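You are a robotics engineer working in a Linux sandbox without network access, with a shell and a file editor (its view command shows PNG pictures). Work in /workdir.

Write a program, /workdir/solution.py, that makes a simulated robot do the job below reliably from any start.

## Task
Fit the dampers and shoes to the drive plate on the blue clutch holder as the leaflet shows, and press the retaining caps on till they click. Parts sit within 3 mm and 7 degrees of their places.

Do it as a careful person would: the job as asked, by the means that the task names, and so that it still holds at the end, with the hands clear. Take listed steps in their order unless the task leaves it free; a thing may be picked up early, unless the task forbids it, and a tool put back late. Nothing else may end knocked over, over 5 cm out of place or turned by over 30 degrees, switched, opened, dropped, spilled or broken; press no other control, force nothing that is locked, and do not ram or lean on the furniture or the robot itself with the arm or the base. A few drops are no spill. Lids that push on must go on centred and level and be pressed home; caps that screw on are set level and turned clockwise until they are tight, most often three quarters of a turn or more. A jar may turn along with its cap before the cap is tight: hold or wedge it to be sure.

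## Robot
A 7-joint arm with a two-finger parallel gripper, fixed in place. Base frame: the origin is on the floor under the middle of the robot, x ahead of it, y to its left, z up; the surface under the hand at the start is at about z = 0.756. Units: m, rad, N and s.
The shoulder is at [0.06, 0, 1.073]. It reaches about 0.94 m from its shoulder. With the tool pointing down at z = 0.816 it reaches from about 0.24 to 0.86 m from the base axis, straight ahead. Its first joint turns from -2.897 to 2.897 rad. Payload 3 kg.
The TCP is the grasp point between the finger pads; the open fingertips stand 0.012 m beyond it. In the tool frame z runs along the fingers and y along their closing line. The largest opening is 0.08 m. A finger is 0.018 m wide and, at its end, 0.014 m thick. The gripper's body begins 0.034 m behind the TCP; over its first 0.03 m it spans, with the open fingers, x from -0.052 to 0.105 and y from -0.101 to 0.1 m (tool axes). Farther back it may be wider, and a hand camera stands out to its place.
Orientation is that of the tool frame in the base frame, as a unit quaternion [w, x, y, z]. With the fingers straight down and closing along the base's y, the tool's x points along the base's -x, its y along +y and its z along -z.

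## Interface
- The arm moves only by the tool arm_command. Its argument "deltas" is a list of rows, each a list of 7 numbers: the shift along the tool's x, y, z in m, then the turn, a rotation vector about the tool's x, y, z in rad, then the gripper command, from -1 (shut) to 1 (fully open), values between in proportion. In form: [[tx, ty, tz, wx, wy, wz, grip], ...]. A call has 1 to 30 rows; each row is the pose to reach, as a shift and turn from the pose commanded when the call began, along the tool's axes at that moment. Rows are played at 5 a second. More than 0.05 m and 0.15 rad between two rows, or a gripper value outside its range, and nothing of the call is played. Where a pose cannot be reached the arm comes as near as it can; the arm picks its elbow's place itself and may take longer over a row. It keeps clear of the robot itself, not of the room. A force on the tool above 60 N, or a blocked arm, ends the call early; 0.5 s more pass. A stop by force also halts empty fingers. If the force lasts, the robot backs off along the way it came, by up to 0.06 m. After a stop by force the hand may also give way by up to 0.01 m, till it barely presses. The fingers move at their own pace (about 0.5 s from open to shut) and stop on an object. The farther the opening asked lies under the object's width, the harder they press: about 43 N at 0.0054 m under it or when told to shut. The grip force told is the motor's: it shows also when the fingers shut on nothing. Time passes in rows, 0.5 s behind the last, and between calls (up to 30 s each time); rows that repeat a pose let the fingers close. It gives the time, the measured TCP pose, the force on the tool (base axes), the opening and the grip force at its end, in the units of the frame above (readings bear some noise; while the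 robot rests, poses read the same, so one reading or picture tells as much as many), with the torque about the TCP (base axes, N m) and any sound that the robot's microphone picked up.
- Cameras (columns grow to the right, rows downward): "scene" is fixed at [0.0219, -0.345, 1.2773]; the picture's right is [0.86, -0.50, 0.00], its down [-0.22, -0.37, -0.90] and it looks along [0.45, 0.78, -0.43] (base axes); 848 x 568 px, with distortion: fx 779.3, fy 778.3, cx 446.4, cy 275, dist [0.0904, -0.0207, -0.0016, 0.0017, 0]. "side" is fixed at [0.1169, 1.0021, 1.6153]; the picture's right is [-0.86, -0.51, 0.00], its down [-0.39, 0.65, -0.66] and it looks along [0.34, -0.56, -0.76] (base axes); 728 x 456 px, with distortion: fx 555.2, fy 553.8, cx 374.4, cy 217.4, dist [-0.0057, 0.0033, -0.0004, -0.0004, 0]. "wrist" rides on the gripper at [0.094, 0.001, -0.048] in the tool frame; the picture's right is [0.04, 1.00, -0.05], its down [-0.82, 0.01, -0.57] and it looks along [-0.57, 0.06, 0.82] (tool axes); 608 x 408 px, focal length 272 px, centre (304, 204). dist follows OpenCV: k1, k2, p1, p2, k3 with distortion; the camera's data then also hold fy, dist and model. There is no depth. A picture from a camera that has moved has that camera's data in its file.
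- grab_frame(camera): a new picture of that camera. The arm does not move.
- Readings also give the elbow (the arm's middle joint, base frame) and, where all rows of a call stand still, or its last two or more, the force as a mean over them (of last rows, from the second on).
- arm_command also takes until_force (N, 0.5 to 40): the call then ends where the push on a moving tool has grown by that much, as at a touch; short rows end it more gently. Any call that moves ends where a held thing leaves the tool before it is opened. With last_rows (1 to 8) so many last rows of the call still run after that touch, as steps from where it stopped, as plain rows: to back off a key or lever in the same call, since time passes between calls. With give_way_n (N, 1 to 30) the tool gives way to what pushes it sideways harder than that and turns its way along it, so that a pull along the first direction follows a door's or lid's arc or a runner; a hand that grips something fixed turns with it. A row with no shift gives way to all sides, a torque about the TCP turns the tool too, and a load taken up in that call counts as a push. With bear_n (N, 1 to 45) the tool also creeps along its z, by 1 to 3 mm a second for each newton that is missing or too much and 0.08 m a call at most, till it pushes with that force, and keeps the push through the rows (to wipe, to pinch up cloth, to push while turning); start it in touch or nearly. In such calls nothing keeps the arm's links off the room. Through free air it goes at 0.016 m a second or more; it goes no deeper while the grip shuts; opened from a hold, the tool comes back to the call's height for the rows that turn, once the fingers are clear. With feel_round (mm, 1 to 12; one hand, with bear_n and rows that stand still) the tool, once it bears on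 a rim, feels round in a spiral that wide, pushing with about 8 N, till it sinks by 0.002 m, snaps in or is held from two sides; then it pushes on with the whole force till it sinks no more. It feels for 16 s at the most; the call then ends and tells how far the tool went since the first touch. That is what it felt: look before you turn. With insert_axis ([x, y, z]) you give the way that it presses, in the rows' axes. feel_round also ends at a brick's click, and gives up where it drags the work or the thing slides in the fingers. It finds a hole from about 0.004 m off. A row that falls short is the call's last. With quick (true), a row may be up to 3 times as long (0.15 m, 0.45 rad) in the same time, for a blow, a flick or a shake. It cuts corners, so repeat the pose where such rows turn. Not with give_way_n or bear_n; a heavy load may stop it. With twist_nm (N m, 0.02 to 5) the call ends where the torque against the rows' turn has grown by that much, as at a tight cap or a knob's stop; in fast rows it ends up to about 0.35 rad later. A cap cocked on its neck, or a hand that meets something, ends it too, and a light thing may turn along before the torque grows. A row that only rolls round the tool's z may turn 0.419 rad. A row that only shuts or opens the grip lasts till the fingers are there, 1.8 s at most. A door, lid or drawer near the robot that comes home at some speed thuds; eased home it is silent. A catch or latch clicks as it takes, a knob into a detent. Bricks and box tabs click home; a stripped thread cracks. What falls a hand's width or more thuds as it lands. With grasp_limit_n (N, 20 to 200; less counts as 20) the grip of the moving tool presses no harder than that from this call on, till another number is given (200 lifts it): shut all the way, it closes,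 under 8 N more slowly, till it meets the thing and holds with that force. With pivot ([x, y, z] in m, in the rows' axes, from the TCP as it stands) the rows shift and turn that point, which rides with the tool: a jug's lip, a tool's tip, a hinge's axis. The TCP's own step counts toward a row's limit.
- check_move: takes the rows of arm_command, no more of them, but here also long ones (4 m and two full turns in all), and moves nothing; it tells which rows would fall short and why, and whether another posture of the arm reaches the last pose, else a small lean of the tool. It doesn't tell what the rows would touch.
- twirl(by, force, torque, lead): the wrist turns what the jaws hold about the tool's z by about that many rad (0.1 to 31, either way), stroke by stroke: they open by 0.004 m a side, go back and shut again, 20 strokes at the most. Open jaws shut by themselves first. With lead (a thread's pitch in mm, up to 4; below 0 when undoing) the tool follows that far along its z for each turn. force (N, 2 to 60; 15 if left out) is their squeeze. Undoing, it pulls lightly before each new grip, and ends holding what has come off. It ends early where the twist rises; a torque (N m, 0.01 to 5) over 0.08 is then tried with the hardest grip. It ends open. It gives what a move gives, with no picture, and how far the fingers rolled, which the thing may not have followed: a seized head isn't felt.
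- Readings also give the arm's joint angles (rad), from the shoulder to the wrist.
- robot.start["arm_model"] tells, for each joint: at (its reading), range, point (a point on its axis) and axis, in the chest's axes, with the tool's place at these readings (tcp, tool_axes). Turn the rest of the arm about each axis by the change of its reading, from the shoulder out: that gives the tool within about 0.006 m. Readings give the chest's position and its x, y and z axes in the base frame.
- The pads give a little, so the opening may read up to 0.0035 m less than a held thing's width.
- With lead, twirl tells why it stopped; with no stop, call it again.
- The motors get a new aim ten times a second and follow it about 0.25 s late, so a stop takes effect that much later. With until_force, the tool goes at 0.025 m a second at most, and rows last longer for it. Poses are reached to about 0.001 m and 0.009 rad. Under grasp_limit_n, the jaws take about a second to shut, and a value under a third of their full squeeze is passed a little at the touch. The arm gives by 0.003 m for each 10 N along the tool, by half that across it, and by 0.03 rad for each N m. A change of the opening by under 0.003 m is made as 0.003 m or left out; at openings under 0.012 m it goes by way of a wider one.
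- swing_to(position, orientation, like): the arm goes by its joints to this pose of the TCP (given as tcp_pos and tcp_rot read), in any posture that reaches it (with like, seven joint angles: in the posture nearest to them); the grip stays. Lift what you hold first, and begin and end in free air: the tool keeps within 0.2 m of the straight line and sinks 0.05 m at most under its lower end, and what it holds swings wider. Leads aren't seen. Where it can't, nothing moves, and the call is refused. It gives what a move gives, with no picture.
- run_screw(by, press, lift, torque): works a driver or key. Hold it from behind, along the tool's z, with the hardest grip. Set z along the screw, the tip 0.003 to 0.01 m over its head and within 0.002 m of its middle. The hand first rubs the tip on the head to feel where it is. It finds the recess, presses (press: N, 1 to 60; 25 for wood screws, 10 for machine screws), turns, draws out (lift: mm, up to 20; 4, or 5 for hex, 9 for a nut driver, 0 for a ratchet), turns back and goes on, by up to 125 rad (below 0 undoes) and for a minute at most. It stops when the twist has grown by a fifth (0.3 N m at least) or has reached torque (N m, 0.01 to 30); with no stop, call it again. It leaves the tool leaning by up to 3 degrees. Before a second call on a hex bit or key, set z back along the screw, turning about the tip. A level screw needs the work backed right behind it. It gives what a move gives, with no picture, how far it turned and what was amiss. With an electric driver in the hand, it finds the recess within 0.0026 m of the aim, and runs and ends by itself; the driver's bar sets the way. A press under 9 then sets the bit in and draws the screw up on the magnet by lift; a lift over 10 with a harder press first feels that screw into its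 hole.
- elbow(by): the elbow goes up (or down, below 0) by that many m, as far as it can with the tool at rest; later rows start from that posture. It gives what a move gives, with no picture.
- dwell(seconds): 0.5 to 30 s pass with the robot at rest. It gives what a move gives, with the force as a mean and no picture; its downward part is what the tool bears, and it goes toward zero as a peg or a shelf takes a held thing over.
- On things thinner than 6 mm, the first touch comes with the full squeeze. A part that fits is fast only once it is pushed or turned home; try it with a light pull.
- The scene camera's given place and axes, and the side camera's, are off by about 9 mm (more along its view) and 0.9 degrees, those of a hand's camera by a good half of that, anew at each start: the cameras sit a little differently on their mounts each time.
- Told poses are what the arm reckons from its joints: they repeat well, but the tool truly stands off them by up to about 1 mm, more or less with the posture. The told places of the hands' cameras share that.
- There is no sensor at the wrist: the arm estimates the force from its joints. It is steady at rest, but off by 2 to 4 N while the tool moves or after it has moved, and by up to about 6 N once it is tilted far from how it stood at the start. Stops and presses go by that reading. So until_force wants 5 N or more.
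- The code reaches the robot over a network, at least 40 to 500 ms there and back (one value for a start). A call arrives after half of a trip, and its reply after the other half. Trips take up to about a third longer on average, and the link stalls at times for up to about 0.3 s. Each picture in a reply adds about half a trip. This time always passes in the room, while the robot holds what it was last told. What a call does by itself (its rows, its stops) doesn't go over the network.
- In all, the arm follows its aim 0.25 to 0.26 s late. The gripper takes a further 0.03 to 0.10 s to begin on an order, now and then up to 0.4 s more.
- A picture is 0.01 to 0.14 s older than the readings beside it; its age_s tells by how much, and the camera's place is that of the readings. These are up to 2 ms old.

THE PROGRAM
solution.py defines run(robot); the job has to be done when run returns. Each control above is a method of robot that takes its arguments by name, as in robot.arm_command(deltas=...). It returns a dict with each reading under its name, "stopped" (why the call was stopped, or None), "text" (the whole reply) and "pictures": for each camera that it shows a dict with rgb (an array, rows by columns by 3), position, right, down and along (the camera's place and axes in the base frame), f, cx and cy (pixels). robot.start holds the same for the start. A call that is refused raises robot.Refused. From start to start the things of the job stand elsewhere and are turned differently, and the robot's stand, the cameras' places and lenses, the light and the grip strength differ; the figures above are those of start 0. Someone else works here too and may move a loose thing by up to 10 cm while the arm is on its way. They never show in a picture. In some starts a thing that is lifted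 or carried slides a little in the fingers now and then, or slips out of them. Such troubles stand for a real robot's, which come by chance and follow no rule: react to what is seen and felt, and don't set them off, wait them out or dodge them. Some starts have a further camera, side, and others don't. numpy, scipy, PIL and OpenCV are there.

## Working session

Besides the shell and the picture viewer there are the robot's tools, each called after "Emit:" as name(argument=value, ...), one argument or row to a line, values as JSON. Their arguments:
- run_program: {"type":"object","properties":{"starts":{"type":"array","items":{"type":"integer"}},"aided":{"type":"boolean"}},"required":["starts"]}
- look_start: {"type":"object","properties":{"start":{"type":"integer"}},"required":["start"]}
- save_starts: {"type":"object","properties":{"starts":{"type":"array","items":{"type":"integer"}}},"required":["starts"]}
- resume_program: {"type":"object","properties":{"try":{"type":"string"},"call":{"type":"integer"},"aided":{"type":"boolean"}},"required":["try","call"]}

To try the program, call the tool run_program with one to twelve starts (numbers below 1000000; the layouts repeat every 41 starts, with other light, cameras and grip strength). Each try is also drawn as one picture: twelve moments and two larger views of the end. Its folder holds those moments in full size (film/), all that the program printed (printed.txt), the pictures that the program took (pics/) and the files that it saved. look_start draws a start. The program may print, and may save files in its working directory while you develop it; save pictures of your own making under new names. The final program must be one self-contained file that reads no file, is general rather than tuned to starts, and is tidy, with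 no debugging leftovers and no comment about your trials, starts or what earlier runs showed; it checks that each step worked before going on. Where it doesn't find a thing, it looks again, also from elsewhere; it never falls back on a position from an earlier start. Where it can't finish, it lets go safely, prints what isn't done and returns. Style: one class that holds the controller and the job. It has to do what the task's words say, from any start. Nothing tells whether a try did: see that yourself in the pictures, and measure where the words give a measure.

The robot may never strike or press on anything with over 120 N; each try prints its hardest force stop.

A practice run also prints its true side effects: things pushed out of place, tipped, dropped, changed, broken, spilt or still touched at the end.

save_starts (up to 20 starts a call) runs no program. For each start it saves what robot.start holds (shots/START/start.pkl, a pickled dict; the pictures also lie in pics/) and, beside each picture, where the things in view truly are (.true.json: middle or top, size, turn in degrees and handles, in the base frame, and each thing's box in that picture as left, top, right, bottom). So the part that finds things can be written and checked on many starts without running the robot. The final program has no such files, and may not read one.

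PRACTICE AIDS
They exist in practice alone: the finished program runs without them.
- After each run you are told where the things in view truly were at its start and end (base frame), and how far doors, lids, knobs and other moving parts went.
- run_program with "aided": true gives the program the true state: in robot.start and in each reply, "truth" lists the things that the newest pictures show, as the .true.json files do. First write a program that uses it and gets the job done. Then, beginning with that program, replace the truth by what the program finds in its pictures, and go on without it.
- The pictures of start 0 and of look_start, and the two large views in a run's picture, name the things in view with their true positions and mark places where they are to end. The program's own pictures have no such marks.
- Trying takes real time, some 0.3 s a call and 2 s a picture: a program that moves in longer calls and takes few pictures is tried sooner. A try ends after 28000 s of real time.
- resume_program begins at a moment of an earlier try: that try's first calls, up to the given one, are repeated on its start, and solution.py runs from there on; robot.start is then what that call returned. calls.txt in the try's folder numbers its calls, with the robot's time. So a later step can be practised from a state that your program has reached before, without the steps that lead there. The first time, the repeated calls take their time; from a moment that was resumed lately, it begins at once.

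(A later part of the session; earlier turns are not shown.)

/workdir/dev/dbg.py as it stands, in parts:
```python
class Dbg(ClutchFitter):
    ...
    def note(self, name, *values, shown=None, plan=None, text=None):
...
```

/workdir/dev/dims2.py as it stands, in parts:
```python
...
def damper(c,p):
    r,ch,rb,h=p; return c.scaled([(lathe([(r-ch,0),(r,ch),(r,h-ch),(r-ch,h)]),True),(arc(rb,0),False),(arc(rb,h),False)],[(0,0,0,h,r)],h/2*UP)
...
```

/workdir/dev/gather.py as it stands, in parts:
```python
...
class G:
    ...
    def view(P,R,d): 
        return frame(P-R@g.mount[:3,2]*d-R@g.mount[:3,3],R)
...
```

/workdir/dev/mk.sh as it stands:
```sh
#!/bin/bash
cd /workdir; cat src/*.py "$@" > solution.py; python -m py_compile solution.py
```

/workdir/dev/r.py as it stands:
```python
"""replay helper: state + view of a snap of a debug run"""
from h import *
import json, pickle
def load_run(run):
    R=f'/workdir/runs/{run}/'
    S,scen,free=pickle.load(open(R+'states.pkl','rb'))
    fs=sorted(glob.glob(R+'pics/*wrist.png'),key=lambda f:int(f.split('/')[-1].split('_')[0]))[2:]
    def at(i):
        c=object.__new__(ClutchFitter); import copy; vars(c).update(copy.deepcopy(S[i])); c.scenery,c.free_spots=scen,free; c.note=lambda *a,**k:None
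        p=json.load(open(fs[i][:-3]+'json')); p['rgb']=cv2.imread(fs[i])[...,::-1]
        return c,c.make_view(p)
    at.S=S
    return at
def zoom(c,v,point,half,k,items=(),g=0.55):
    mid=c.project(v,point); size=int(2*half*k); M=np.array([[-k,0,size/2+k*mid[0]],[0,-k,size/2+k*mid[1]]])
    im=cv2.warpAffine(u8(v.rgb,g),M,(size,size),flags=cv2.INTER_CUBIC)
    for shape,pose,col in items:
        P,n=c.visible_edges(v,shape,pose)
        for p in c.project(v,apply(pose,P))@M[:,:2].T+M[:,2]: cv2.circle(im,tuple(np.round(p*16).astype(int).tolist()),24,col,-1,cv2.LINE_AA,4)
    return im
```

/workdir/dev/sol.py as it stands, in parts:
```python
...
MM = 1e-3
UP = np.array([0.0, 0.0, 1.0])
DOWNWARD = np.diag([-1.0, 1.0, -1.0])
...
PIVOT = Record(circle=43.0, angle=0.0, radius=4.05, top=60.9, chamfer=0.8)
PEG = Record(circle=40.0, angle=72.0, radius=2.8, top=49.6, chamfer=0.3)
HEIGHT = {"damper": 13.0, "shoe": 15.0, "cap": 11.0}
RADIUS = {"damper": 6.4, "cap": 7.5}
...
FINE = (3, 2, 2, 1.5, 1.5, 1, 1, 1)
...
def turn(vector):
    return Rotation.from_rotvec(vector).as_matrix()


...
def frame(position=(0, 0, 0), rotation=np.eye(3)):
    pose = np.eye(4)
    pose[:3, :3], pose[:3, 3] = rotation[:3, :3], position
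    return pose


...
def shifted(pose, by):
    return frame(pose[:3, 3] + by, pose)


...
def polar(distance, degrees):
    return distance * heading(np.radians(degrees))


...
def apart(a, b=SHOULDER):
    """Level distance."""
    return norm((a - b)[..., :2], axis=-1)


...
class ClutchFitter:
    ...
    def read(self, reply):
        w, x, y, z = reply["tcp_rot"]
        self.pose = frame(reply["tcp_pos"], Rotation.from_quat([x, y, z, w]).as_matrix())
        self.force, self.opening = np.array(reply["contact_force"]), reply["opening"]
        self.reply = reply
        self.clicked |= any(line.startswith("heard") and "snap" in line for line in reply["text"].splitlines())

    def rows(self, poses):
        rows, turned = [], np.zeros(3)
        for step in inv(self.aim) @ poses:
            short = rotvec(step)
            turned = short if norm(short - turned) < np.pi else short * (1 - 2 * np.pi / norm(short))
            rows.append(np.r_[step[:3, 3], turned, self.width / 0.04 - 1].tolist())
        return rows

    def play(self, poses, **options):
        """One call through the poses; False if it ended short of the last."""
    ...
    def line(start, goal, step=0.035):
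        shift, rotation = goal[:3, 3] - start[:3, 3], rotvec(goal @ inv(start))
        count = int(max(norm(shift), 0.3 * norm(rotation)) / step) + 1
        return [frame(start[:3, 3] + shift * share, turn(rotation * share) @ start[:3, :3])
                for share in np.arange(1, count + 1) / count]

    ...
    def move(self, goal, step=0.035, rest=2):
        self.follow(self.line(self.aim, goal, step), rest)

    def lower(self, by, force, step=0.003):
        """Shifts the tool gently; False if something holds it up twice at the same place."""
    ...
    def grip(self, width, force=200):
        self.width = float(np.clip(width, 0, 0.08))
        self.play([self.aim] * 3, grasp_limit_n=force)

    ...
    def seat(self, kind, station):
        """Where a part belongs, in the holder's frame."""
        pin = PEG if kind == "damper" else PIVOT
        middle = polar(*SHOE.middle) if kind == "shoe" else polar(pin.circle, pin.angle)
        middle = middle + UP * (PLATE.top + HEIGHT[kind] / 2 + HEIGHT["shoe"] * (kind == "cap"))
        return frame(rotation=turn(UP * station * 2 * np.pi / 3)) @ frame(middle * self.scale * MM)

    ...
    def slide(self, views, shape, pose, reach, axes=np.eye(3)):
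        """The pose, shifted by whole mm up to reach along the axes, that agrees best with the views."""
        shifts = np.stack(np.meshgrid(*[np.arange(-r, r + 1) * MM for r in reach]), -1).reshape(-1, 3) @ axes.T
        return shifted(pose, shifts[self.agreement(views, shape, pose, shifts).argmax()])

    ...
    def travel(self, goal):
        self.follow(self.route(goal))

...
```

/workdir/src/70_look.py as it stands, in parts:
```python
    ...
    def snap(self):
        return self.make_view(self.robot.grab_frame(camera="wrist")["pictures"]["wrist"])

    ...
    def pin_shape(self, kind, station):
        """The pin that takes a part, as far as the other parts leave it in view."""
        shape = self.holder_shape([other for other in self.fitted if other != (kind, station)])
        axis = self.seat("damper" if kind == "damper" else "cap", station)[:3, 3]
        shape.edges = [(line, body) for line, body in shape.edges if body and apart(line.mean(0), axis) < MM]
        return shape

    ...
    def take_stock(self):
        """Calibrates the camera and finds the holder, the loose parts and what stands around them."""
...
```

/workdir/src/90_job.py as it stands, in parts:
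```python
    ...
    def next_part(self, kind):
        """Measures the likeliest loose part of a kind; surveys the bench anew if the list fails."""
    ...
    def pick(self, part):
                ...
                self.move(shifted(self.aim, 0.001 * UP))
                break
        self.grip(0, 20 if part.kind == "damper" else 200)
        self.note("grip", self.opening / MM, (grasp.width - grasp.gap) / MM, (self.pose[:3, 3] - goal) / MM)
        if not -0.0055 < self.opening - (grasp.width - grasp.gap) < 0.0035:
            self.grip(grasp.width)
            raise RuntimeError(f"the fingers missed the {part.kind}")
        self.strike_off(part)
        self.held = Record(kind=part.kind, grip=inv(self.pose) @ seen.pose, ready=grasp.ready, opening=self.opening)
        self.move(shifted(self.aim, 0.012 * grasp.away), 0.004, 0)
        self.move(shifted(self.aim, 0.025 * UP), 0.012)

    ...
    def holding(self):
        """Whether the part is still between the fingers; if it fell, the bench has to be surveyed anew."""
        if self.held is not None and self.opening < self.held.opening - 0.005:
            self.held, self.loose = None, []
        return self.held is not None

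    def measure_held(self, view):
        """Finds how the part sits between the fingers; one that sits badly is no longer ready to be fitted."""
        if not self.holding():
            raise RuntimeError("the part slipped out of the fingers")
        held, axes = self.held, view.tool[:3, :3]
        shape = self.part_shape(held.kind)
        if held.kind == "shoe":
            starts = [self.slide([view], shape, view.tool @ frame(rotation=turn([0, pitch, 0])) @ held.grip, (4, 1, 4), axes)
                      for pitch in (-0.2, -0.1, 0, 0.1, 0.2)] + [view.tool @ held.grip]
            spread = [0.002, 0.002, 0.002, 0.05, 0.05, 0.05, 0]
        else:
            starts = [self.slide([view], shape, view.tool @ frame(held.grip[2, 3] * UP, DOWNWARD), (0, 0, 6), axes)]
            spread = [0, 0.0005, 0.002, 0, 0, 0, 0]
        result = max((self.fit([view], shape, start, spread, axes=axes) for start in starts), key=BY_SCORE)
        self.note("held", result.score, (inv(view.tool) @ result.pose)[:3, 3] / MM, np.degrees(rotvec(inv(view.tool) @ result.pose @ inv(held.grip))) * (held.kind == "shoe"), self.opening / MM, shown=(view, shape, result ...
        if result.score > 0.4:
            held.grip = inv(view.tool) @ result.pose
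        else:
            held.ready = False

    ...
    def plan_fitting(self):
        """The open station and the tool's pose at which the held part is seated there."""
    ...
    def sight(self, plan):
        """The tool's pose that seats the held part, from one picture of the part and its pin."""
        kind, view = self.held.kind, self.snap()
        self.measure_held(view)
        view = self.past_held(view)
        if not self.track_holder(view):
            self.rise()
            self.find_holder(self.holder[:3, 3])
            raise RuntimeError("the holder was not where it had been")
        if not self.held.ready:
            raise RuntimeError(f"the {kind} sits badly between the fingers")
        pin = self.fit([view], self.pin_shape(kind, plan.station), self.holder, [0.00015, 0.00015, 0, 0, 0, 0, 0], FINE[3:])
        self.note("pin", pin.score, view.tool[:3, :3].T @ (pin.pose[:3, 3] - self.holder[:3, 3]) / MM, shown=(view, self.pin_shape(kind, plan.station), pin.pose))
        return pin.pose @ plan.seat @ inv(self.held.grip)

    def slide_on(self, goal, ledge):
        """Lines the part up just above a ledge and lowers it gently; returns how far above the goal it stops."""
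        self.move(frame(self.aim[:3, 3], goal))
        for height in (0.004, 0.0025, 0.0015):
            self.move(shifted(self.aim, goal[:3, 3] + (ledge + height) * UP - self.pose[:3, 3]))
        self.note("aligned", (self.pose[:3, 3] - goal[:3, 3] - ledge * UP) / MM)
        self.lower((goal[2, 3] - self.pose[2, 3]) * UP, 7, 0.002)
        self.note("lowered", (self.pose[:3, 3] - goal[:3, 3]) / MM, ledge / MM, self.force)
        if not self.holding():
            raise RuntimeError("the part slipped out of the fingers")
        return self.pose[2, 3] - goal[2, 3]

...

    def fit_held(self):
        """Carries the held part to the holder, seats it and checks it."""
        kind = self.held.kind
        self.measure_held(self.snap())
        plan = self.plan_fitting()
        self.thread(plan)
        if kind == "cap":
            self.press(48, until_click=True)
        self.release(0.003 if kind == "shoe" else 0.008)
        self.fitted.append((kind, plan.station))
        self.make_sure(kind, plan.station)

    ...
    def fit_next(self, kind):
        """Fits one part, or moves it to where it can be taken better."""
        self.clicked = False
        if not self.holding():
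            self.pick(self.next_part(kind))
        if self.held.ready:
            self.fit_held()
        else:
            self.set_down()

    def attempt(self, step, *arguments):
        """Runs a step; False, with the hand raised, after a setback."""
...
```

View /workdir/dev/o.png

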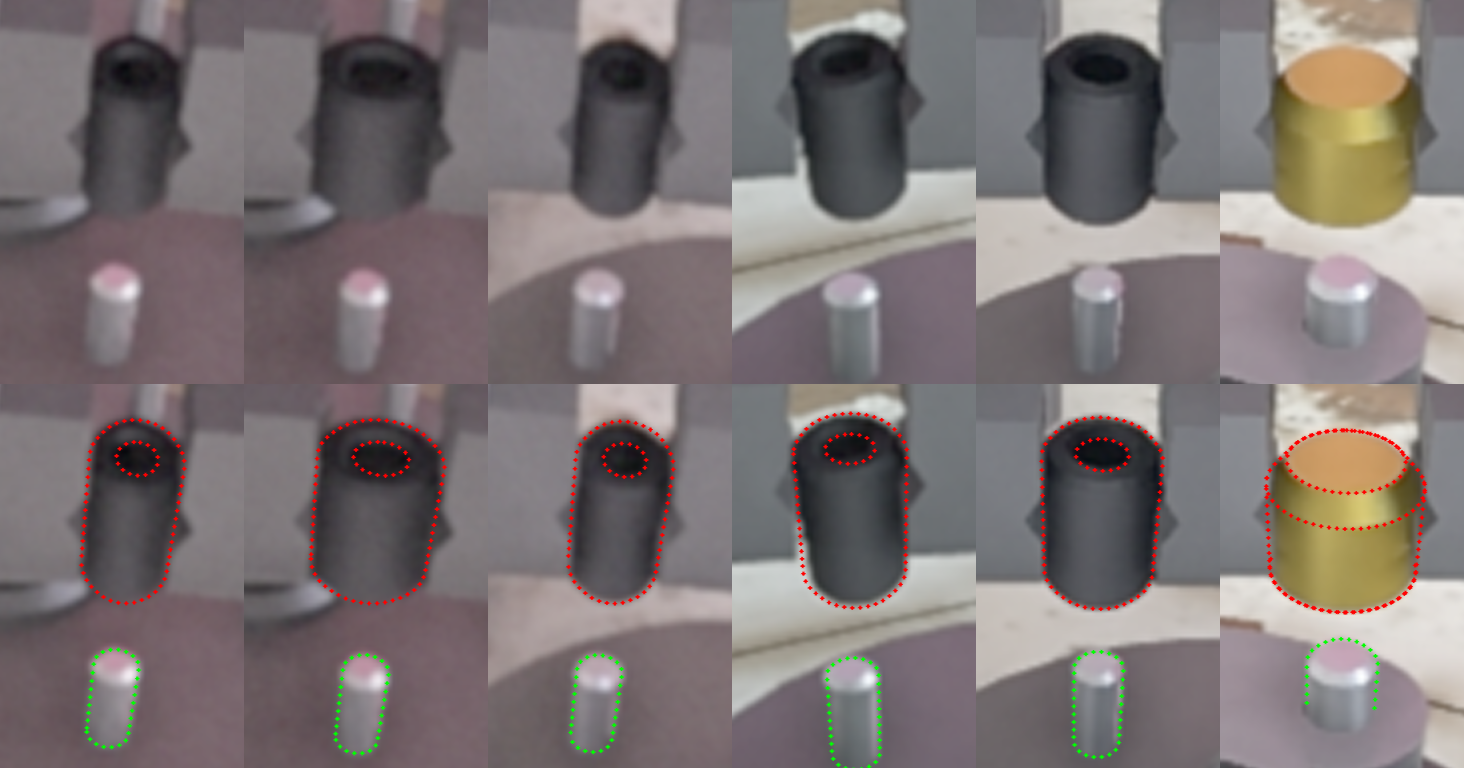

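```bash
cd /workdir && cat > dev/sub.py <<'E'
def sub(f,a,b):
    f='/workdir/src/'+f if '/' not in f else f
    s=open(f).read(); assert s.count(a)==1,(f,a,s.count(a)); open(f,'w').write(s.replace(a,b))
def swap(f,start,end,b):
    f='/workdir/src/'+f
    s=open(f).read(); i=s.index(start); j=s.index(end,i+1) if end else len(s); open(f,'w').write(s[:i]+b+s[j:])
E
cd dev && python - <<'E'
from sub import *
sub('70_look.py','if body and apart(line.mean(0), axis) < MM]','if apart(line.mean(0), axis) < MM]')
sub('90_job.py','[0.00015, 0.00015, 0, 0, 0, 0, 0], FINE[3:])','[0.0007, 0.0007, 0, 0, 0, 0, 0], FINE[1:])')
sub('90_job.py','''            starts = [self.slide([view], shape, view.tool @ frame(held.grip[2, 3] * UP, DOWNWARD), (0, 0, 6), axes)]
            spread = [0, 0.0005, 0.002, 0, 0, 0, 0]
''','''            view = Record(**{**vars(view), "free": np.ones_like(view.free)})
            squash = min(1, self.opening / (2 * RADIUS["damper"] * self.scale * MM)) if held.kind == "damper" else 1
            shape.edges = [(line * [1, squash, 1], body) for line, body in shape.edges]
            starts = [self.slide([view], shape, view.tool @ frame(held.grip[2, 3] * UP, DOWNWARD), (0, 2, 6), axes)]
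            spread = [0, 0.002, 0.002, 0, 0, 0, 0]
''')
E
cat > x3.py <<'E'


class X(Dbg):
    def run(self):
        self.take_stock()
        rng = np.random.default_rng(1)
        for kind in ('damper', 'cap'):
            while not self.attempt(lambda: self.pick(self.next_part(kind))): pass
            self.measure_held(self.snap()); plan = self.plan_fitting(); size = self.scale * MM
            ledge = ((PEG if kind == "damper" else PIVOT).top + HEIGHT[kind] / 2) * size - plan.seat[2, 3]
            self.travel(shifted(self.holder @ plan.seat @ inv(self.held.grip), 0.045 * UP))
            goal = self.sight(plan)
            for n, (r, how) in enumerate(itertools.product((0.0008, 0.0013, 0.002), ('feel', 'own', 'feel', 'own'))):
                self.move(shifted(goal, (ledge + 0.012) * UP), 0.006)
                goal = self.sight(plan); off = polar(r, rng.uniform(0, 360))
                left = self.slide_on(shifted(goal, off), ledge)
                if left > ledge - 0.004:
                    if how == 'feel':
                        self.read(self.robot.arm_command(deltas=self.rows([self.aim] * 3), bear_n=8, feel_round=3))
                        self.aim = frame(self.pose[:3, 3], self.aim)
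                        self.note('TEXT', ' '.join(l for l in self.reply['text'].splitlines() if 'feel' in l or 'felt' in l or 'stop' in l)[:300])
                    else:
                        base = self.aim; t = np.linspace(0, 1, 25)
                        way = [shifted(base, polar(0.0022 * min(1, 0.3 + u) * (u < 1), 1080 * u) - 0.003 * UP) for u in t]
                        self.play(way)
                    self.note('after', (self.pose[:3, 3] - goal[:3, 3] - ledge * UP) / MM, self.force)
                    self.lower((goal[2, 3] + 0.003 - self.pose[2, 3]) * UP, 7, 0.002)
                self.note('RESULT', kind, how, off / MM, (left - ledge) / MM, (self.pose[:3, 3] - goal[:3, 3] - ledge * UP) / MM, self.force, self.opening / MM)
                self.move(shifted(self.aim, (goal[2, 3] + ledge + 0.005 - self.pose[2, 3]) * UP), 0.004)
            if kind == 'damper': self.attempt(self.fit_held)


Dbg = X
E
cd .. && dev/mk.sh dev/dbg.py dev/x3.py
```

```text
(no output)
```

Emit:
run_program(
  starts=[9,5],
  aided=true,
)

```text
start 9: the program crashed; ended at 437 s after 246 calls; force stops 0; side effects: cl cap1 is still touched; picture: runs/020_start9/film.png
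truly, at the start (base frame, m): clutch holder middle [0.56, 0.509, 0.782], turned -159.0 degrees; rubber damper middle [0.54, 0.257, 0.767], turned 125.0 degrees; clutch shoe middle [0.353, 0.497, 0.769], turned 153.0 degrees; rubber damper middle [0.642, 0.334, 0.767], turned 17.0 degrees; clutch shoe middle [0.391, 0.623, 0.769], turned 122.0 degrees; rubber damper middle [0.632, 0.418, 0.757], turned -118.0 degrees; clutch shoe middle [0.486, 0.728, 0.758], turned -157.0 degrees; retaining cap middle [0.555, 0.347, 0.766], turned -124.0 degrees; retaining cap middle [0.671, 0.384, 0.757], turned 167.0 degrees; retaining cap middle [0.59, 0.255, 0.766], turned 162.0 degrees
truly, at the end (base frame, m): clutch holder middle [0.559, 0.507, 0.782], turned -160.0 degrees; rubber damper middle [0.54, 0.257, 0.767], turned 125.0 degrees; clutch shoe middle [0.353, 0.497, 0.769], turned 153.0 degrees; rubber damper middle [0.541, 0.474, 0.794], turned 19.0 degrees; clutch shoe middle [0.391, 0.623, 0.769], turned 122.0 degrees; rubber damper middle [0.632, 0.418, 0.757], turned -118.0 degrees; clutch shoe middle [0.486, 0.728, 0.758], turned -157.0 degrees; retaining cap middle [0.555, 0.347, 0.766], turned -124.0 degrees; retaining cap middle [0.671, 0.383, 0.794], turned 167.0 degrees; retaining cap middle [0.59, 0.255, 0.766], turned 162.0 degrees; damper board middle [0.579, 0.318, 0.756], turned -27.0 degrees; broken clip middle [0.661, 0.532, 0.753], turned 73.0 degrees; hand file middle [0.855, 0.545, 0.756], turned -21.0 degrees; rag middle [0.909, 0.271, 0.77], its own corners [[0.899, 0.278, 0.761], [0.94, 0.273, 0.752], [1.034, 0.372, 0.753], [0.812, 0.303, 0.757]], 45% lying open; steel tray middle [0.846, 0.625, 0.773], turned -52.0 degrees; snap ring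 middle [0.827, 0.652, 0.794], turned -8.0 degrees
Traceback (most recent call last):
  File "solution.py", line 1351, in run
    c.run()
    ~~~~~^^
  File "solution.py", line 1362, in run
    self.measure_held(self.snap()); plan = self.plan_fitting(); size = self.scale * MM
                                           ~~~~~~~~~~~~~~~~~^^
  File "solution.py", line 1136, in plan_fitting
    return self.choose(options, obstacles[obstacles[:, 2] > (self.holder @ seat)[2, 3] + 0.007])
           ~~~~~~~~~~~^^^^^^^^^^^^^^^^^^^^^^^^^^^^^^^^^^^^^^^^^^^^^^^^^^^^^^^^^^^^^^^^^^^^^^^^^^
  File "solution.py", line 901, in choose
    raise RuntimeError("there is no room or reach for the hand")
RuntimeError: there is no room or reach for the hand

start 5: the program crashed; ended at 303 s after 188 calls; force stops 0; side effects: cl damper1 is still touched; picture: runs/020_start5/film.png
truly, at the start (base frame, m): clutch holder middle [0.247, 0.524, 0.794], turned -162.0 degrees; rubber damper middle [0.489, 0.57, 0.777], turned -165.0 degrees; clutch shoe middle [0.096, 0.488, 0.778], turned -156.0 degrees; rubber damper middle [0.43, 0.631, 0.777], turned 109.0 degrees; clutch shoe middle [0.027, 0.676, 0.778], turned -44.0 degrees; rubber damper middle [0.365, 0.529, 0.767], turned 36.0 degrees; clutch shoe middle [0.128, 0.689, 0.775], turned -19.0 degrees; retaining cap middle [0.442, 0.554, 0.776], turned 140.0 degrees; retaining cap middle [0.469, 0.573, 0.776], turned -136.0 degrees; retaining cap middle [0.443, 0.664, 0.776], turned -131.0 degrees; damper board middle [0.453, 0.597, 0.765], turned -7.0 degrees; broken clip middle [0.319, 0.737, 0.762], turned -138.0 degrees
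truly, at the end (base frame, m): clutch holder middle [0.241, 0.523, 0.794], turned -159.0 degrees; rubber damper middle [0.489, 0.57, 0.777], turned -165.0 degrees; clutch shoe middle [0.096, 0.488, 0.778], turned -156.0 degrees; rubber damper middle [0.231, 0.517, 0.888], turned -96.0 degrees; clutch shoe middle [0.027, 0.676, 0.778], turned -44.0 degrees; rubber damper middle [0.365, 0.529, 0.767], turned 36.0 degrees; clutch shoe middle [0.128, 0.689, 0.775], turned -19.0 degrees; retaining cap middle [0.442, 0.554, 0.776], turned 140.0 degrees; retaining cap middle [0.469, 0.573, 0.776], turned -136.0 degrees; retaining cap middle [0.443, 0.664, 0.776], turned -131.0 degrees; shoe board middle [0.054, 0.591, 0.765], turned 2.0 degrees; broken clip middle [0.319, 0.737, 0.762], turned -138.0 degrees; damper board middle [0.453, 0.597, 0.765], turned -7.0 degrees; hand file middle [0.375, 0.916, 0.765], turned 39.0 degrees; snap ring middle [0.261, 0.947, 0.8], turned 52.0 degrees; ring gear middle [0.261, 0.947, 0.791], turned 52.0 degrees
Traceback (most recent call last):
  File "solution.py", line 1351, in run
    c.run()
    ~~~~~^^
  File "solution.py", line 1368, in run
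    goal = self.sight(plan); off = polar(r, rng.uniform(0, 360))
  File "solution.py", line 1146, in sight
    raise RuntimeError("the holder was not where it had been")
RuntimeError: the holder was not where it had been
```

```bash
cd /workdir && for s in 9 5; do echo == $s; grep -E "SETBACK|TEXT|after|RESULT|track|holder|short" runs/020_start$s/notes.txt | cut -c1-230; done
```

```text
== 9
71 holder 0.74 0.95
124 track 0.77 [ 0.6  0.9 -0. ] 0.36 #23
127 track 0.75 [-0.1  0.  -0. ] 0.07 #24
135 RESULT damper feel [-0.8 -0.1  0. ] -10.79 [ -0.2  -0.4 -10.8] [-0.1 -0.8  0.5] 11.60
139 track 0.73 [ 0.1  0.1 -0. ] -0.21 #25
154 after [-0.   0.1 -3.8] [-3.  -1.3  1. ]
156 RESULT damper own [ 0.8 -0.2  0. ] 0.03 [ 0.1  0.1 -7.3] [-2.9 -0.7  1.2] 11.60
159 track 0.73 [ 0.2 -0.3 -0. ] 0.30 #26
172 TEXT stopped in row 3: it sank and bears again, or is held from two sides; the commanded pose is now the measured one
172 after [ -0.3  -0.  -11.2] [-0.2  0.5  1.2]
174 RESULT damper feel [0.5 0.6 0. ] -0.91 [-0.5 -0.1 -7.8] [0.3 0.3 1. ] 11.60
177 track 0.72 [ 0.3  0.3 -0. ] -0.24 #27
193 after [-0.   0.1 -4.1] [-2.   0.8 -0.3]
194 RESULT damper own [ 0.8 -0.3  0. ] -0.70 [-0.2  0.3 -6.8] [-3.3  0.5  1.8] 11.60
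197 track 0.74 [ 0.  -0.1 -0. ] 0.29 #28
210 TEXT stopped in row 3: it sank and bears again, or is held from two sides; the commanded pose is now the measured one
210 after [-0.3  0.4 -8.1] [0.4 0.5 1.2]
211 RESULT damper feel [-0.5  1.2  0. ] -1.11 [-0.3  0.4 -8.1] [-0.5  0.7  0.8] 11.60
215 track 0.72 [-0.1  0.1 -0. ] 0.88 #29
223 RESULT damper own [-1.2  0.6  0. ] -8.27 [-0.5  0.3 -8.3] [-1.5 -2.2  5.1] 11.60
227 track 0.72 [ 0.1 -0.2 -0. ] -0.67 #30
241 TEXT stopped in row 3: it sank and bears again, or is held from two sides; the commanded pose is now the measured one
241 after [-0.3 -0.1 -9.4] [-0.7  1.2  0.2]
242 RESULT damper feel [ 0.6 -1.1  0. ] -0.79 [-0.3 -0.1 -9.4] [-0.4  0.5 -2.4] 11.60
245 track 0.72 [-0.1  0.3  0. ] 0.07 #31
261 after [-0.2  0.3 -3. ] [ 2.7  0.  -0.7]
262 RESULT damper own [-1.1  0.7  0. ] 0.12 [-0.1  0.3 -7.3] [ 3.5 -1.1  2.1] 11.60
266 track 0.71 [-0.7 -0.3 -0. ] -0.44 #32
290 TEXT stopped in row 3: it sank and bears again, or is held from two sides; the commanded pose is now the measured one
290 after [ -0.7  -0.2 -12. ] [1.4 0.9 0.8]
291 RESULT damper feel [-1.9 -0.6  0. ] 0.05 [-1.  -0.2 -8.2] [ 0.4  0.  -1.5] 11.60
294 track 0.70 [ 0.2 -0.3 -0. ] -0.57 #33
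310 after [ 0.5  0.2 -0.6] [-6.  -1.7  5.5]
311 RESULT damper own [2.  0.3 0. ] 0.37 [ 1.   0.5 -1.2] [-0.1  0.   0. ] 11.60
314 track 0.73 [-0.   0.3 -0. ] 0.09 #34
328 TEXT stopped in row 3: it sank and bears again, or is held from two sides; the commanded pose is now the measured one
328 after [-0.3  0.  -9.3] [ 0.4  0.4 -0.2]
329 RESULT damper feel [ 0. -2.  0.] -1.02 [-0.3  0.  -9.3] [ 0.3  0.3 -2.9] 11.60
333 track 0.71 [ 0.  -0.1 -0. ] 0.04 #35
348 after [-1.6 -0.5 -3. ] [-0.1  2.  -0.5]
349 RESULT damper own [-1.9 -0.5  0. ] 0.30 [-1.8 -0.7 -8. ] [-1.4  1.7  0. ] 11.60
354 track 0.78 [-0.8 -1.1  0. ] -1.27 #37
356 track 0.72 [-0.1  0.2 -0. ] -0.07 #38
368 track 0.70 [0.1 0.  0. ] 0.76 #39
379 track 0.70 [-0.1 -0.  -0. ] -0.42 #40
395 track 0.72 [ 0.1 -0.3 -0. ] -0.66 #41
== 5
59 holder 0.79 1.05
104 track 0.78 [0.2 0.1 0. ] 0.02 #23
106 track 0.77 [0.1 0.  0. ] 0.01 #24
115 RESULT damper feel [-0.8 -0.1  0. ] -11.16 [ -0.3  -0.4 -11.2] [ 4.1 -3.6  3.6] 13.10
118 track 0.77 [-0.6  0.4  0. ] 0.67 #25
127 RESULT damper own [ 0.8 -0.2  0. ] -11.73 [ -0.1  -0.3 -11.7] [ 0.5 -0.5  3.6] 13.10
130 track 0.76 [-0.3 -0.3  0. ] -0.12 #26
144 TEXT stopped in row 3: it sank and bears again, or is held from two sides; the commanded pose is now the measured one
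144 after [  0.4  -0.3 -11.9] [-0.3 -1.1  1.1]
145 RESULT damper feel [0.5 0.6 0. ] -0.01 [ 0.4 -0.4 -9.5] [-0.3 -0.7  0.4] 13.10
148 track 0.76 [ 0.3 -0.1  0. ] -0.09 #27
162 after [ 0.3 -0.2 -3.2] [-0.3  1.7  1.6]
163 RESULT damper own [ 0.8 -0.3  0. ] 0.01 [ 0.4  0.1 -9.2] [-2.   0.9  1.9] 13.10
166 track 0.76 [0.2 0.2 0. ] -0.26 #28
179 TEXT stopped in row 3: it sank and bears again, or is held from two sides; the commanded pose is now the measured one
179 after [ -0.3  -0.4 -11.8] [-0.5  0.   2.3]
180 RESULT damper feel [-0.5  1.2  0. ] 0.24 [-0.4 -0.4 -9.5] [-0.9  0.5  0.4] 13.10
183 track 0.76 [-0.2  0.3  0. ] 0.01 #29
195 after [-1.1 -0.3 -2.3] [-1.  -1.8  0.4]
197 RESULT damper own [-1.2  0.6  0. ] 0.82 [-0.7 -0.2 -9.8] [-1.5 -3.7  2.3] 13.10
200 track 0.76 [-0.8  0.4  0. ] 0.55 #30
212 TEXT stopped in row 3: it sank and bears again, or is held from two sides; the commanded pose is now the measured one
212 after [  0.3  -1.1 -11.6] [ 0.8 -1.1  3.1]
213 RESULT damper feel [ 0.6 -1.1  0. ] -0.42 [ 0.1 -1.  -9.5] [ 1.2 -0.4  1.2] 13.10
217 track 0.77 [-0.  -0.1  0. ] 0.04 #31
231 after [-1.   0.1 -3.2] [-2.6 -3.1  1.6]
232 RESULT damper own [-1.1  0.7  0. ] 0.19 [-0.8  0.4 -8.9] [-2.  -0.6  3.8] 13.10
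235 track 0.75 [-0.6  0.4  0. ] 0.58 #32
263 TEXT 
263 after [ -4.   -2.2 -12.2] [ 3.7 -4.3  8.7]
264 RESULT damper feel [-1.9 -0.6  0. ] -0.17 [ -4.   -2.2 -12.2] [ 4.1 -2.8  4.2] 13.10
268 track 0.47 [-4.  -1.4  0. ] -3.40 #33
302 holder 0.78 1.05
```

```bash
cd /workdir/dev && python - <<'E'
from sub import *
swap('90_job.py','    def slide_on(','    def fit_held(','''    def wiggle(self, pivot=None):
        """Under a light push, moves the held part in a small spiral, or swings it about a pivot."""
        way = []
        for share in np.linspace(0, 1, 24, endpoint=False):
            shift = polar(0.0022 * min(1, 0.3 + share), 1080 * share)
            step = frame(shift) if pivot is None else pivot @ frame(rotation=turn(20 * shift[0] * UP)) @ inv(pivot)
            way.append(step @ self.aim)
        self.play([shifted(pose, -0.003 * UP) for pose in [*way, self.aim]])
        self.note("wiggled", self.force)

    def slide_on(self, goal, ledge, pivot):
        """Lines the part up above its pin and works it down as long as it gives; True if it gets to its seat."""
        self.move(frame(self.aim[:3, 3], goal))
        for height in (0.004, 0.0025, 0.0015):
            self.move(shifted(self.aim, goal[:3, 3] + (ledge + height) * UP - self.pose[:3, 3]))
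        left = np.inf
        while self.holding():
            self.lower((goal[2, 3] - self.pose[2, 3]) * UP, 7, 0.002)
            self.note("lowered", (self.pose[:3, 3] - goal[:3, 3]) / MM, ledge / MM, self.force)
            before, left = left, self.pose[2, 3] - goal[2, 3]
            if left < 0.0032 or left > before - 0.001:
                return left < 0.0032
            on_damper = self.held.kind == "shoe" and left < (HEIGHT["damper"] + 2) * self.scale * MM
            self.wiggle(pivot if on_damper else None)
        raise RuntimeError("the part slipped out of the fingers")

    def thread(self, plan):
        """Brings the held part down over its pin, and a shoe also over its damper."""
        kind = self.held.kind
        ledge = ((PEG if kind == "damper" else PIVOT).top + HEIGHT[kind] / 2) * self.scale * MM - plan.seat[2, 3]
        self.travel(shifted(self.holder @ plan.seat @ inv(self.held.grip), 0.045 * UP))
        goal = self.sight(plan)
        for nudge in [0 * UP, 0 * UP, *polar(0.0015, np.arange(0, 720, 144))]:
            self.move(shifted(goal, (ledge + 0.012) * UP), 0.006)
            goal = self.sight(plan)
            if self.slide_on(shifted(goal, nudge), ledge, self.holder @ self.seat("cap", plan.station)):
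                return
        self.held.ready = False
        raise RuntimeError(f"the {kind} does not go onto its pin")

''')
sub('90_job.py','ready=grasp.ready, opening=self.opening)','ready=grasp.ready, opening=self.opening, tries=0)')
sub('90_job.py','''        if self.held.ready:
            self.fit_held()''','''        self.held.tries += 1
        if self.held.ready and self.held.tries <= 3:
            self.fit_held()''')
E
cat > sm.py <<'E'
"""compact summary of debug runs: sm.py 021"""
import sys,glob,re,pickle,numpy as np
from types import SimpleNamespace
for d in sorted(glob.glob(f'/workdir/runs/{sys.argv[1]}_start*'),key=lambda d:int(d.split('start')[-1])):
    L=[l.split() for l in open(d+'/notes.txt') if l[0]!=' ']
    n=lambda w:sum(l[1]==w for l in L)
    num=lambda l:[float(x) for x in re.findall(r'-?\d+\.?\d*',' '.join(l[2:]))]
    lo=lambda w,k=0:min([num(l)[k] for l in L if l[1]==w] or [9])
    print(d.split('/')[-1],L[-1][0]+'s','grasp',n('grasp'),'setdown',n('set'),'lowered',n('lowered'),'wig',n('wiggled'),'holder',n('holder'),'min held %.2f track %.2f seated %.2f'%(lo('held'),lo('track'),lo('seated')),'press',[(l[2][0],round(num(l)[2])) for l in L if l[1]=='pressed'])
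    for l in L:
        if l[1] in('SETBACK','touch'): print('    ',' '.join(l)[:150])
E
cd .. && dev/mk.sh dev/dbg.py
```

```text
(no output)
```

Emit:
run_program(
  starts=[1,2,13,20,22,29,32,36],
  aided=true,
)

```text
start 1: the program ran to its end; ended at 583 s after 393 calls; force stops 0; side effects: none; picture: runs/021_start1/film.png
truly, at the start (base frame, m): clutch holder middle [0.337, 0.614, 0.798], turned -153.0 degrees; rubber damper middle [0.502, 0.398, 0.773], turned -83.0 degrees; clutch shoe middle [0.133, 0.694, 0.785], turned -16.0 degrees; rubber damper middle [0.524, 0.484, 0.773], turned 94.0 degrees; clutch shoe middle [0.215, 0.743, 0.785], turned 164.0 degrees; rubber damper middle [0.275, 0.559, 0.773], turned -179.0 degrees; clutch shoe middle [0.256, 0.768, 0.785], turned -19.0 degrees; retaining cap middle [0.354, 0.489, 0.782], turned 127.0 degrees; retaining cap middle [0.469, 0.478, 0.782], turned -112.0 degrees; retaining cap middle [0.389, 0.458, 0.782], turned -95.0 degrees; shoe board middle [0.215, 0.728, 0.772], turned -46.0 degrees; damper board middle [0.437, 0.514, 0.771], turned -35.0 degrees; broken clip middle [0.49, 0.703, 0.768], turned -48.0 degrees
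truly, at the end (base frame, m): clutch holder middle [0.338, 0.615, 0.798], turned -153.0 degrees; rubber damper middle [0.323, 0.577, 0.811], turned -85.0 degrees; clutch shoe middle [0.311, 0.593, 0.812], turned 176.0 degrees; rubber damper middle [0.313, 0.646, 0.811], turned 161.0 degrees; clutch shoe middle [0.333, 0.648, 0.812], turned 56.0 degrees; rubber damper middle [0.377, 0.62, 0.811], turned 109.0 degrees; clutch shoe middle [0.37, 0.602, 0.812], turned -64.0 degrees; retaining cap middle [0.357, 0.576, 0.825], turned 123.0 degrees; retaining cap middle [0.362, 0.651, 0.825], turned -93.0 degrees; retaining cap middle [0.295, 0.617, 0.825], turned -77.0 degrees; damper board middle [0.437, 0.514, 0.771], turned -35.0 degrees
Setback: the arm fell short (stopped in row 4: the held thing left the tool; the commanded pose is now the measured one).
All dampers, shoes and caps are fitted.

start 2: the program ran to its end; ended at 559 s after 343 calls; force stops 0; side effects: none; picture: runs/021_start2/film.png
truly, at the start (base frame, m): clutch holder middle [0.367, 0.501, 0.799], turned 128.0 degrees; rubber damper middle [0.523, 0.461, 0.781], turned -19.0 degrees; clutch shoe middle [0.239, 0.606, 0.783], turned 78.0 degrees; rubber damper middle [0.526, 0.528, 0.771], turned 69.0 degrees; clutch shoe middle [0.312, 0.68, 0.783], turned 129.0 degrees; rubber damper middle [0.561, 0.413, 0.781], turned -21.0 degrees; clutch shoe middle [0.316, 0.773, 0.783], turned -168.0 degrees; retaining cap middle [0.456, 0.386, 0.78], turned -143.0 degrees; retaining cap middle [0.545, 0.514, 0.78], turned -68.0 degrees; retaining cap middle [0.49, 0.505, 0.77], turned 146.0 degrees
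truly, at the end (base frame, m): clutch holder middle [0.367, 0.501, 0.799], turned 127.0 degrees; rubber damper middle [0.381, 0.461, 0.812], turned 5.0 degrees; clutch shoe middle [0.401, 0.514, 0.813], turned -22.0 degrees; rubber damper middle [0.324, 0.509, 0.812], turned 70.0 degrees; clutch shoe middle [0.339, 0.525, 0.813], turned 97.0 degrees; rubber damper middle [0.395, 0.534, 0.812], turned -35.0 degrees; clutch shoe middle [0.36, 0.466, 0.813], turned -142.0 degrees; retaining cap middle [0.361, 0.547, 0.828], turned -150.0 degrees; retaining cap middle [0.33, 0.473, 0.828], turned -46.0 degrees; retaining cap middle [0.41, 0.483, 0.828], turned -124.0 degrees; damper board middle [0.525, 0.426, 0.769], turned -54.0 degrees
All dampers, shoes and caps are fitted.

start 13: the program ran to its end; ended at 764 s after 489 calls; force stops 0; side effects: none; picture: runs/021_start13/film.png
truly, at the start (base frame, m): clutch holder middle [0.338, 0.602, 0.797], turned -47.0 degrees; rubber damper middle [0.529, 0.461, 0.78], turned 4.0 degrees; clutch shoe middle [0.174, 0.776, 0.782], turned -109.0 degrees; rubber damper middle [0.597, 0.493, 0.78], turned 1.0 degrees; clutch shoe middle [0.272, 0.818, 0.782], turned -5.0 degrees; rubber damper middle [0.514, 0.592, 0.771], turned -94.0 degrees; clutch shoe middle [0.237, 0.7, 0.782], turned -90.0 degrees; retaining cap middle [0.401, 0.521, 0.769], turned -62.0 degrees; retaining cap middle [0.523, 0.53, 0.779], turned -65.0 degrees; retaining cap middle [0.484, 0.454, 0.779], turned 23.0 degrees; damper board middle [0.519, 0.479, 0.768], turned -44.0 degrees
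truly, at the end (base frame, m): clutch holder middle [0.34, 0.605, 0.797], turned -50.0 degrees; rubber damper middle [0.314, 0.572, 0.81], turned -8.0 degrees; clutch shoe middle [0.307, 0.592, 0.812], turned 159.0 degrees; rubber damper middle [0.382, 0.599, 0.81], turned 48.0 degrees; clutch shoe middle [0.368, 0.583, 0.812], turned -81.0 degrees; rubber damper middle [0.325, 0.644, 0.81], turned 2.0 degrees; clutch shoe middle [0.345, 0.64, 0.812], turned 39.0 degrees; retaining cap middle [0.298, 0.62, 0.826], turned -120.0 degrees; retaining cap middle [0.375, 0.634, 0.826], turned -48.0 degrees; retaining cap middle [0.348, 0.561, 0.826], turned 55.0 degrees; damper board middle [0.519, 0.479, 0.768], turned -44.0 degrees
Setback: the arm fell short (stopped in row 9: the held thing left the tool; the commanded pose is now the measured one).
Setback: the arm fell short (stopped in row 4: the held thing left the tool; the commanded pose is now the measured one).
Setback: the arm fell short (stopped in row 4: the held thing left the tool; the commanded pose is now the measured one).
All dampers, shoes and caps are fitted.

start 20: the program ran to its end; ended at 610 s after 396 calls; force stops 0; side effects: none; picture: runs/021_start20/film.png
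truly, at the start (base frame, m): clutch holder middle [0.33, 0.495, 0.783], turned -131.0 degrees; rubber damper middle [0.424, 0.37, 0.768], turned -51.0 degrees; clutch shoe middle [0.064, 0.548, 0.769], turned 167.0 degrees; rubber damper middle [0.487, 0.428, 0.758], turned -72.0 degrees; clutch shoe middle [0.163, 0.521, 0.769], turned -116.0 degrees; rubber damper middle [0.356, 0.356, 0.768], turned -115.0 degrees; clutch shoe middle [0.15, 0.712, 0.769], turned 43.0 degrees; retaining cap middle [0.393, 0.407, 0.767], turned -72.0 degrees; retaining cap middle [0.336, 0.385, 0.767], turned -93.0 degrees; retaining cap middle [0.326, 0.321, 0.759], turned -42.0 degrees; damper board middle [0.403, 0.378, 0.757], turned -45.0 degrees; shoe board middle [0.154, 0.612, 0.757], turned -40.0 degrees; broken clip middle [0.429, 0.598, 0.753], turned 173.0 degrees
truly, at the end (base frame, m): clutch holder middle [0.33, 0.494, 0.783], turned -131.0 degrees; rubber damper middle [0.296, 0.514, 0.796], turned 10.0 degrees; clutch shoe middle [0.314, 0.465, 0.797], turned -162.0 degrees; rubber damper middle [0.331, 0.455, 0.796], turned -52.0 degrees; clutch shoe middle [0.313, 0.524, 0.797], turned 78.0 degrees; rubber damper middle [0.364, 0.515, 0.796], turned 175.0 degrees; clutch shoe middle [0.364, 0.495, 0.797], turned -42.0 degrees; retaining cap middle [0.29, 0.48, 0.81], turned -68.0 degrees; retaining cap middle [0.338, 0.536, 0.81], turned -83.0 degrees; retaining cap middle [0.362, 0.467, 0.81], turned -35.0 degrees; damper board middle [0.403, 0.378, 0.757], turned -45.0 degrees; shoe board middle [0.154, 0.612, 0.757], turned -40.0 degrees; broken clip middle [0.429, 0.598, 0.753], turned 173.0 degrees
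All dampers, shoes and caps are fitted.

start 22: the program ran to its end; ended at 1666 s after 788 calls; force stops 1, the hardest at 60 N; side effects: none; picture: runs/021_start22/film.png
truly, at the start (base frame, m): clutch holder middle [0.415, 0.579, 0.784], turned -14.0 degrees; rubber damper middle [0.528, 0.551, 0.768], turned 156.0 degrees; clutch shoe middle [0.185, 0.693, 0.768], turned -175.0 degrees; rubber damper middle [0.434, 0.436, 0.758], turned -83.0 degrees; clutch shoe middle [0.301, 0.678, 0.759], turned -94.0 degrees; rubber damper middle [0.53, 0.429, 0.768], turned 10.0 degrees; clutch shoe middle [0.247, 0.819, 0.768], turned 22.0 degrees; retaining cap middle [0.484, 0.466, 0.767], turned -102.0 degrees; retaining cap middle [0.479, 0.526, 0.759], turned -130.0 degrees; retaining cap middle [0.566, 0.535, 0.767], turned -178.0 degrees; shoe board middle [0.205, 0.714, 0.756], turned -44.0 degrees; damper board middle [0.545, 0.509, 0.756], turned -22.0 degrees
truly, at the end (base frame, m): clutch holder middle [0.415, 0.58, 0.784], turned -14.0 degrees; rubber damper middle [0.413, 0.539, 0.797], turned 162.0 degrees; clutch shoe middle [0.397, 0.551, 0.798], turned -165.0 degrees; rubber damper middle [0.451, 0.599, 0.797], turned -143.0 degrees; clutch shoe middle [0.45, 0.579, 0.798], turned -45.0 degrees; rubber damper middle [0.381, 0.602, 0.797], turned 70.0 degrees; clutch shoe middle [0.399, 0.611, 0.798], turned 75.0 degrees; retaining cap middle [0.426, 0.623, 0.812], turned -95.0 degrees; retaining cap middle [0.479, 0.526, 0.759], turned -130.0 degrees; retaining cap middle [0.373, 0.569, 0.812], turned -162.0 degrees; damper board middle [0.545, 0.509, 0.756], turned -22.0 degrees
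Setback: there is no room or reach for the hand.
Setback: no loose cap is to be seen.
Setback: no loose cap is to be seen.
Setback: no loose cap is to be seen.
Setback: there is no room or reach for the hand.
Setback: there is no room or reach for the hand.
Setback: no loose cap is to be seen.
Setback: no loose cap is to be seen.
Setback: no loose cap is to be seen.
Setback: no loose cap is to be seen.
Setback: no loose cap is to be seen.
Setback: no loose cap is to be seen.
Setback: no loose cap is to be seen.
Setback: no loose cap is to be seen.
Not done: 1 cap(s) not fitted.

start 29: the program ran to its end; ended at 714 s after 410 calls; force stops 0; side effects: none; picture: runs/021_start29/film.png
truly, at the start (base frame, m): clutch holder middle [0.648, 0.209, 0.801], turned 72.0 degrees; rubber damper middle [0.471, 0.082, 0.785], turned -111.0 degrees; clutch shoe middle [0.517, 0.405, 0.786], turned -27.0 degrees; rubber damper middle [0.496, 0.116, 0.774], turned -112.0 degrees; clutch shoe middle [0.616, 0.351, 0.786], turned -147.0 degrees; rubber damper middle [0.652, 0.001, 0.774], turned -99.0 degrees; clutch shoe middle [0.703, 0.429, 0.784], turned 51.0 degrees; retaining cap middle [0.578, 0.001, 0.784], turned -146.0 degrees; retaining cap middle [0.615, -0.027, 0.773], turned -43.0 degrees; retaining cap middle [0.56, 0.072, 0.784], turned -114.0 degrees; damper board middle [0.553, 0.046, 0.773], turned -79.0 degrees; rag middle [0.782, -0.191, 0.786], its own corners [[0.777, -0.18, 0.777], [0.807, -0.208, 0.768], [0.942, -0.188, 0.769], [0.724, -0.106, 0.773]], 45% lying open; broken clip middle [0.74, 0.136, 0.769], turned -95.0 degrees
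truly, at the end (base frame, m): clutch holder middle [0.648, 0.209, 0.801], turned 72.0 degrees; rubber damper middle [0.623, 0.176, 0.814], turned -113.0 degrees; clutch shoe middle [0.651, 0.244, 0.815], turned 43.0 degrees; rubber damper middle [0.63, 0.247, 0.814], turned -129.0 degrees; clutch shoe middle [0.676, 0.189, 0.815], turned -78.0 degrees; rubber damper middle [0.689, 0.205, 0.814], turned -70.0 degrees; clutch shoe middle [0.615, 0.195, 0.815], turned 162.0 degrees; retaining cap middle [0.605, 0.223, 0.828], turned -119.0 degrees; retaining cap middle [0.657, 0.166, 0.828], turned 22.0 degrees; retaining cap middle [0.681, 0.24, 0.828], turned -88.0 degrees; damper board middle [0.553, 0.046, 0.773], turned -79.0 degrees; shoe board middle [0.606, 0.367, 0.773], turned -100.0 degrees; broken clip middle [0.74, 0.136, 0.769], turned -95.0 degrees
All dampers, shoes and caps are fitted.

start 32: the program ran to its end; ended at 580 s after 400 calls; force stops 0; side effects: none; picture: runs/021_start32/film.png
truly, at the start (base frame, m): clutch holder middle [0.524, 0.473, 0.801], turned 37.0 degrees; rubber damper middle [0.648, 0.294, 0.783], turned -40.0 degrees; clutch shoe middle [0.384, 0.479, 0.784], turned 49.0 degrees; rubber damper middle [0.585, 0.224, 0.783], turned -18.0 degrees; clutch shoe middle [0.324, 0.557, 0.784], turned -36.0 degrees; rubber damper middle [0.594, 0.366, 0.773], turned 168.0 degrees; clutch shoe middle [0.5, 0.637, 0.784], turned -116.0 degrees; retaining cap middle [0.677, 0.37, 0.772], turned -27.0 degrees; retaining cap middle [0.519, 0.304, 0.782], turned 120.0 degrees; retaining cap middle [0.588, 0.303, 0.782], turned -172.0 degrees; damper board middle [0.591, 0.27, 0.771], turned -71.0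 degrees
truly, at the end (base frame, m): clutch holder middle [0.524, 0.473, 0.801], turned 37.0 degrees; rubber damper middle [0.532, 0.515, 0.814], turned -25.0 degrees; clutch shoe middle [0.488, 0.479, 0.815], turned 127.0 degrees; rubber damper middle [0.557, 0.444, 0.814], turned 64.0 degrees; clutch shoe middle [0.548, 0.5, 0.815], turned 8.0 degrees; rubber damper middle [0.484, 0.458, 0.814], turned 70.0 degrees; clutch shoe middle [0.536, 0.438, 0.815], turned -113.0 degrees; retaining cap middle [0.496, 0.51, 0.83], turned -97.0 degrees; retaining cap middle [0.506, 0.43, 0.83], turned 128.0 degrees; retaining cap middle [0.57, 0.478, 0.83], turned -164.0 degrees; damper board middle [0.591, 0.27, 0.771], turned -71.0 degrees; shoe board middle [0.438, 0.603, 0.771], turned -53.0 degrees
All dampers, shoes and caps are fitted.

start 36: the program ran to its end; ended at 642 s after 404 calls; force stops 0; side effects: none; picture: runs/021_start36/film.png
truly, at the start (base frame, m): clutch holder middle [0.333, 0.59, 0.783], turned 123.0 degrees; rubber damper middle [0.44, 0.548, 0.768], turned -9.0 degrees; clutch shoe middle [0.123, 0.609, 0.769], turned -112.0 degrees; rubber damper middle [0.483, 0.499, 0.768], turned -140.0 degrees; clutch shoe middle [0.175, 0.684, 0.769], turned 17.0 degrees; rubber damper middle [0.452, 0.532, 0.768], turned 74.0 degrees; clutch shoe middle [0.249, 0.771, 0.769], turned 125.0 degrees; retaining cap middle [0.388, 0.506, 0.758], turned 9.0 degrees; retaining cap middle [0.49, 0.435, 0.768], turned -53.0 degrees; retaining cap middle [0.445, 0.403, 0.768], turned 119.0 degrees; damper board middle [0.472, 0.475, 0.758], turned -6.0 degrees
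truly, at the end (base frame, m): clutch holder middle [0.335, 0.594, 0.783], turned 122.0 degrees; rubber damper middle [0.344, 0.558, 0.794], turned -54.0 degrees; clutch shoe middle [0.313, 0.617, 0.795], turned 92.0 degrees; rubber damper middle [0.3, 0.604, 0.794], turned -67.0 degrees; clutch shoe middle [0.365, 0.602, 0.795], turned -28.0 degrees; rubber damper middle [0.361, 0.62, 0.794], turned 52.0 degrees; clutch shoe middle [0.326, 0.564, 0.795], turned -148.0 degrees; retaining cap middle [0.37, 0.576, 0.808], turned -62.0 degrees; retaining cap middle [0.301, 0.573, 0.808], turned -36.0 degrees; retaining cap middle [0.333, 0.634, 0.808], turned 138.0 degrees; damper board middle [0.472, 0.475, 0.758], turned -6.0 degrees; shoe board middle [0.196, 0.693, 0.758], turned -43.0 degrees
Setback: the arm fell short (stopped in row 10: the held thing left the tool; the commanded pose is now the measured one).
All dampers, shoes and caps are fitted.
```

```bash
cd /workdir; python dev/sm.py 021 | grep -v "no loose"; grep -n -i "stop" runs/021_start22/calls.txt | grep -v -i "grown\|touch" | head
```

```text
021_start1 577s grasp 10 setdown 0 lowered 10 wig 1 holder 1 min held 0.53 track 0.65 seated 0.52 press [('T', 37), ('T', 27), ('T', 26)]
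     333 SETBACK the arm fell short (stopped in row 4: the held thing left the tool; the commanded pose is now the measured one)
021_start2 553s grasp 9 setdown 0 lowered 12 wig 3 holder 1 min held 0.55 track 0.73 seated 0.43 press [('T', 9), ('T', 13), ('T', 8)]
021_start13 758s grasp 13 setdown 1 lowered 14 wig 5 holder 1 min held 0.51 track 0.66 seated 0.46 press [('T', 10), ('T', 8), ('T', 10)]
     104 SETBACK the arm fell short (stopped in row 9: the held thing left the tool; the commanded pose is now the measured one)
     355 SETBACK the arm fell short (stopped in row 4: the held thing left the tool; the commanded pose is now the measured one)
     416 SETBACK the arm fell short (stopped in row 4: the held thing left the tool; the commanded pose is now the measured one)
021_start20 604s grasp 10 setdown 1 lowered 13 wig 4 holder 1 min held 0.57 track 0.59 seated 0.49 press [('T', 23), ('T', 30), ('T', 30)]
021_start22 1651s grasp 9 setdown 1 lowered 9 wig 1 holder 1 min held 0.51 track 0.69 seated 0.44 press [('T', 2), ('T', 7)]
     622 SETBACK there is no room or reach for the hand
     941 SETBACK there is no room or reach for the hand
     973 SETBACK there is no room or reach for the hand
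021_start29 707s grasp 10 setdown 1 lowered 14 wig 5 holder 1 min held 0.57 track 0.68 seated 0.33 press [('T', 13), ('T', 18), ('T', 15)]
021_start32 574s grasp 11 setdown 2 lowered 9 wig 0 holder 1 min held 0.48 track 0.70 seated 0.40 press [('T', 19), ('T', 16), ('T', 15)]
021_start36 636s grasp 10 setdown 0 lowered 13 wig 4 holder 1 min held 0.49 track 0.67 seated 0.40 press [('T', 19), ('T', 28), ('T', 29)]
     359 SETBACK the arm fell short (stopped in row 10: the held thing left the tool; the commanded pose is now the measured one)
```

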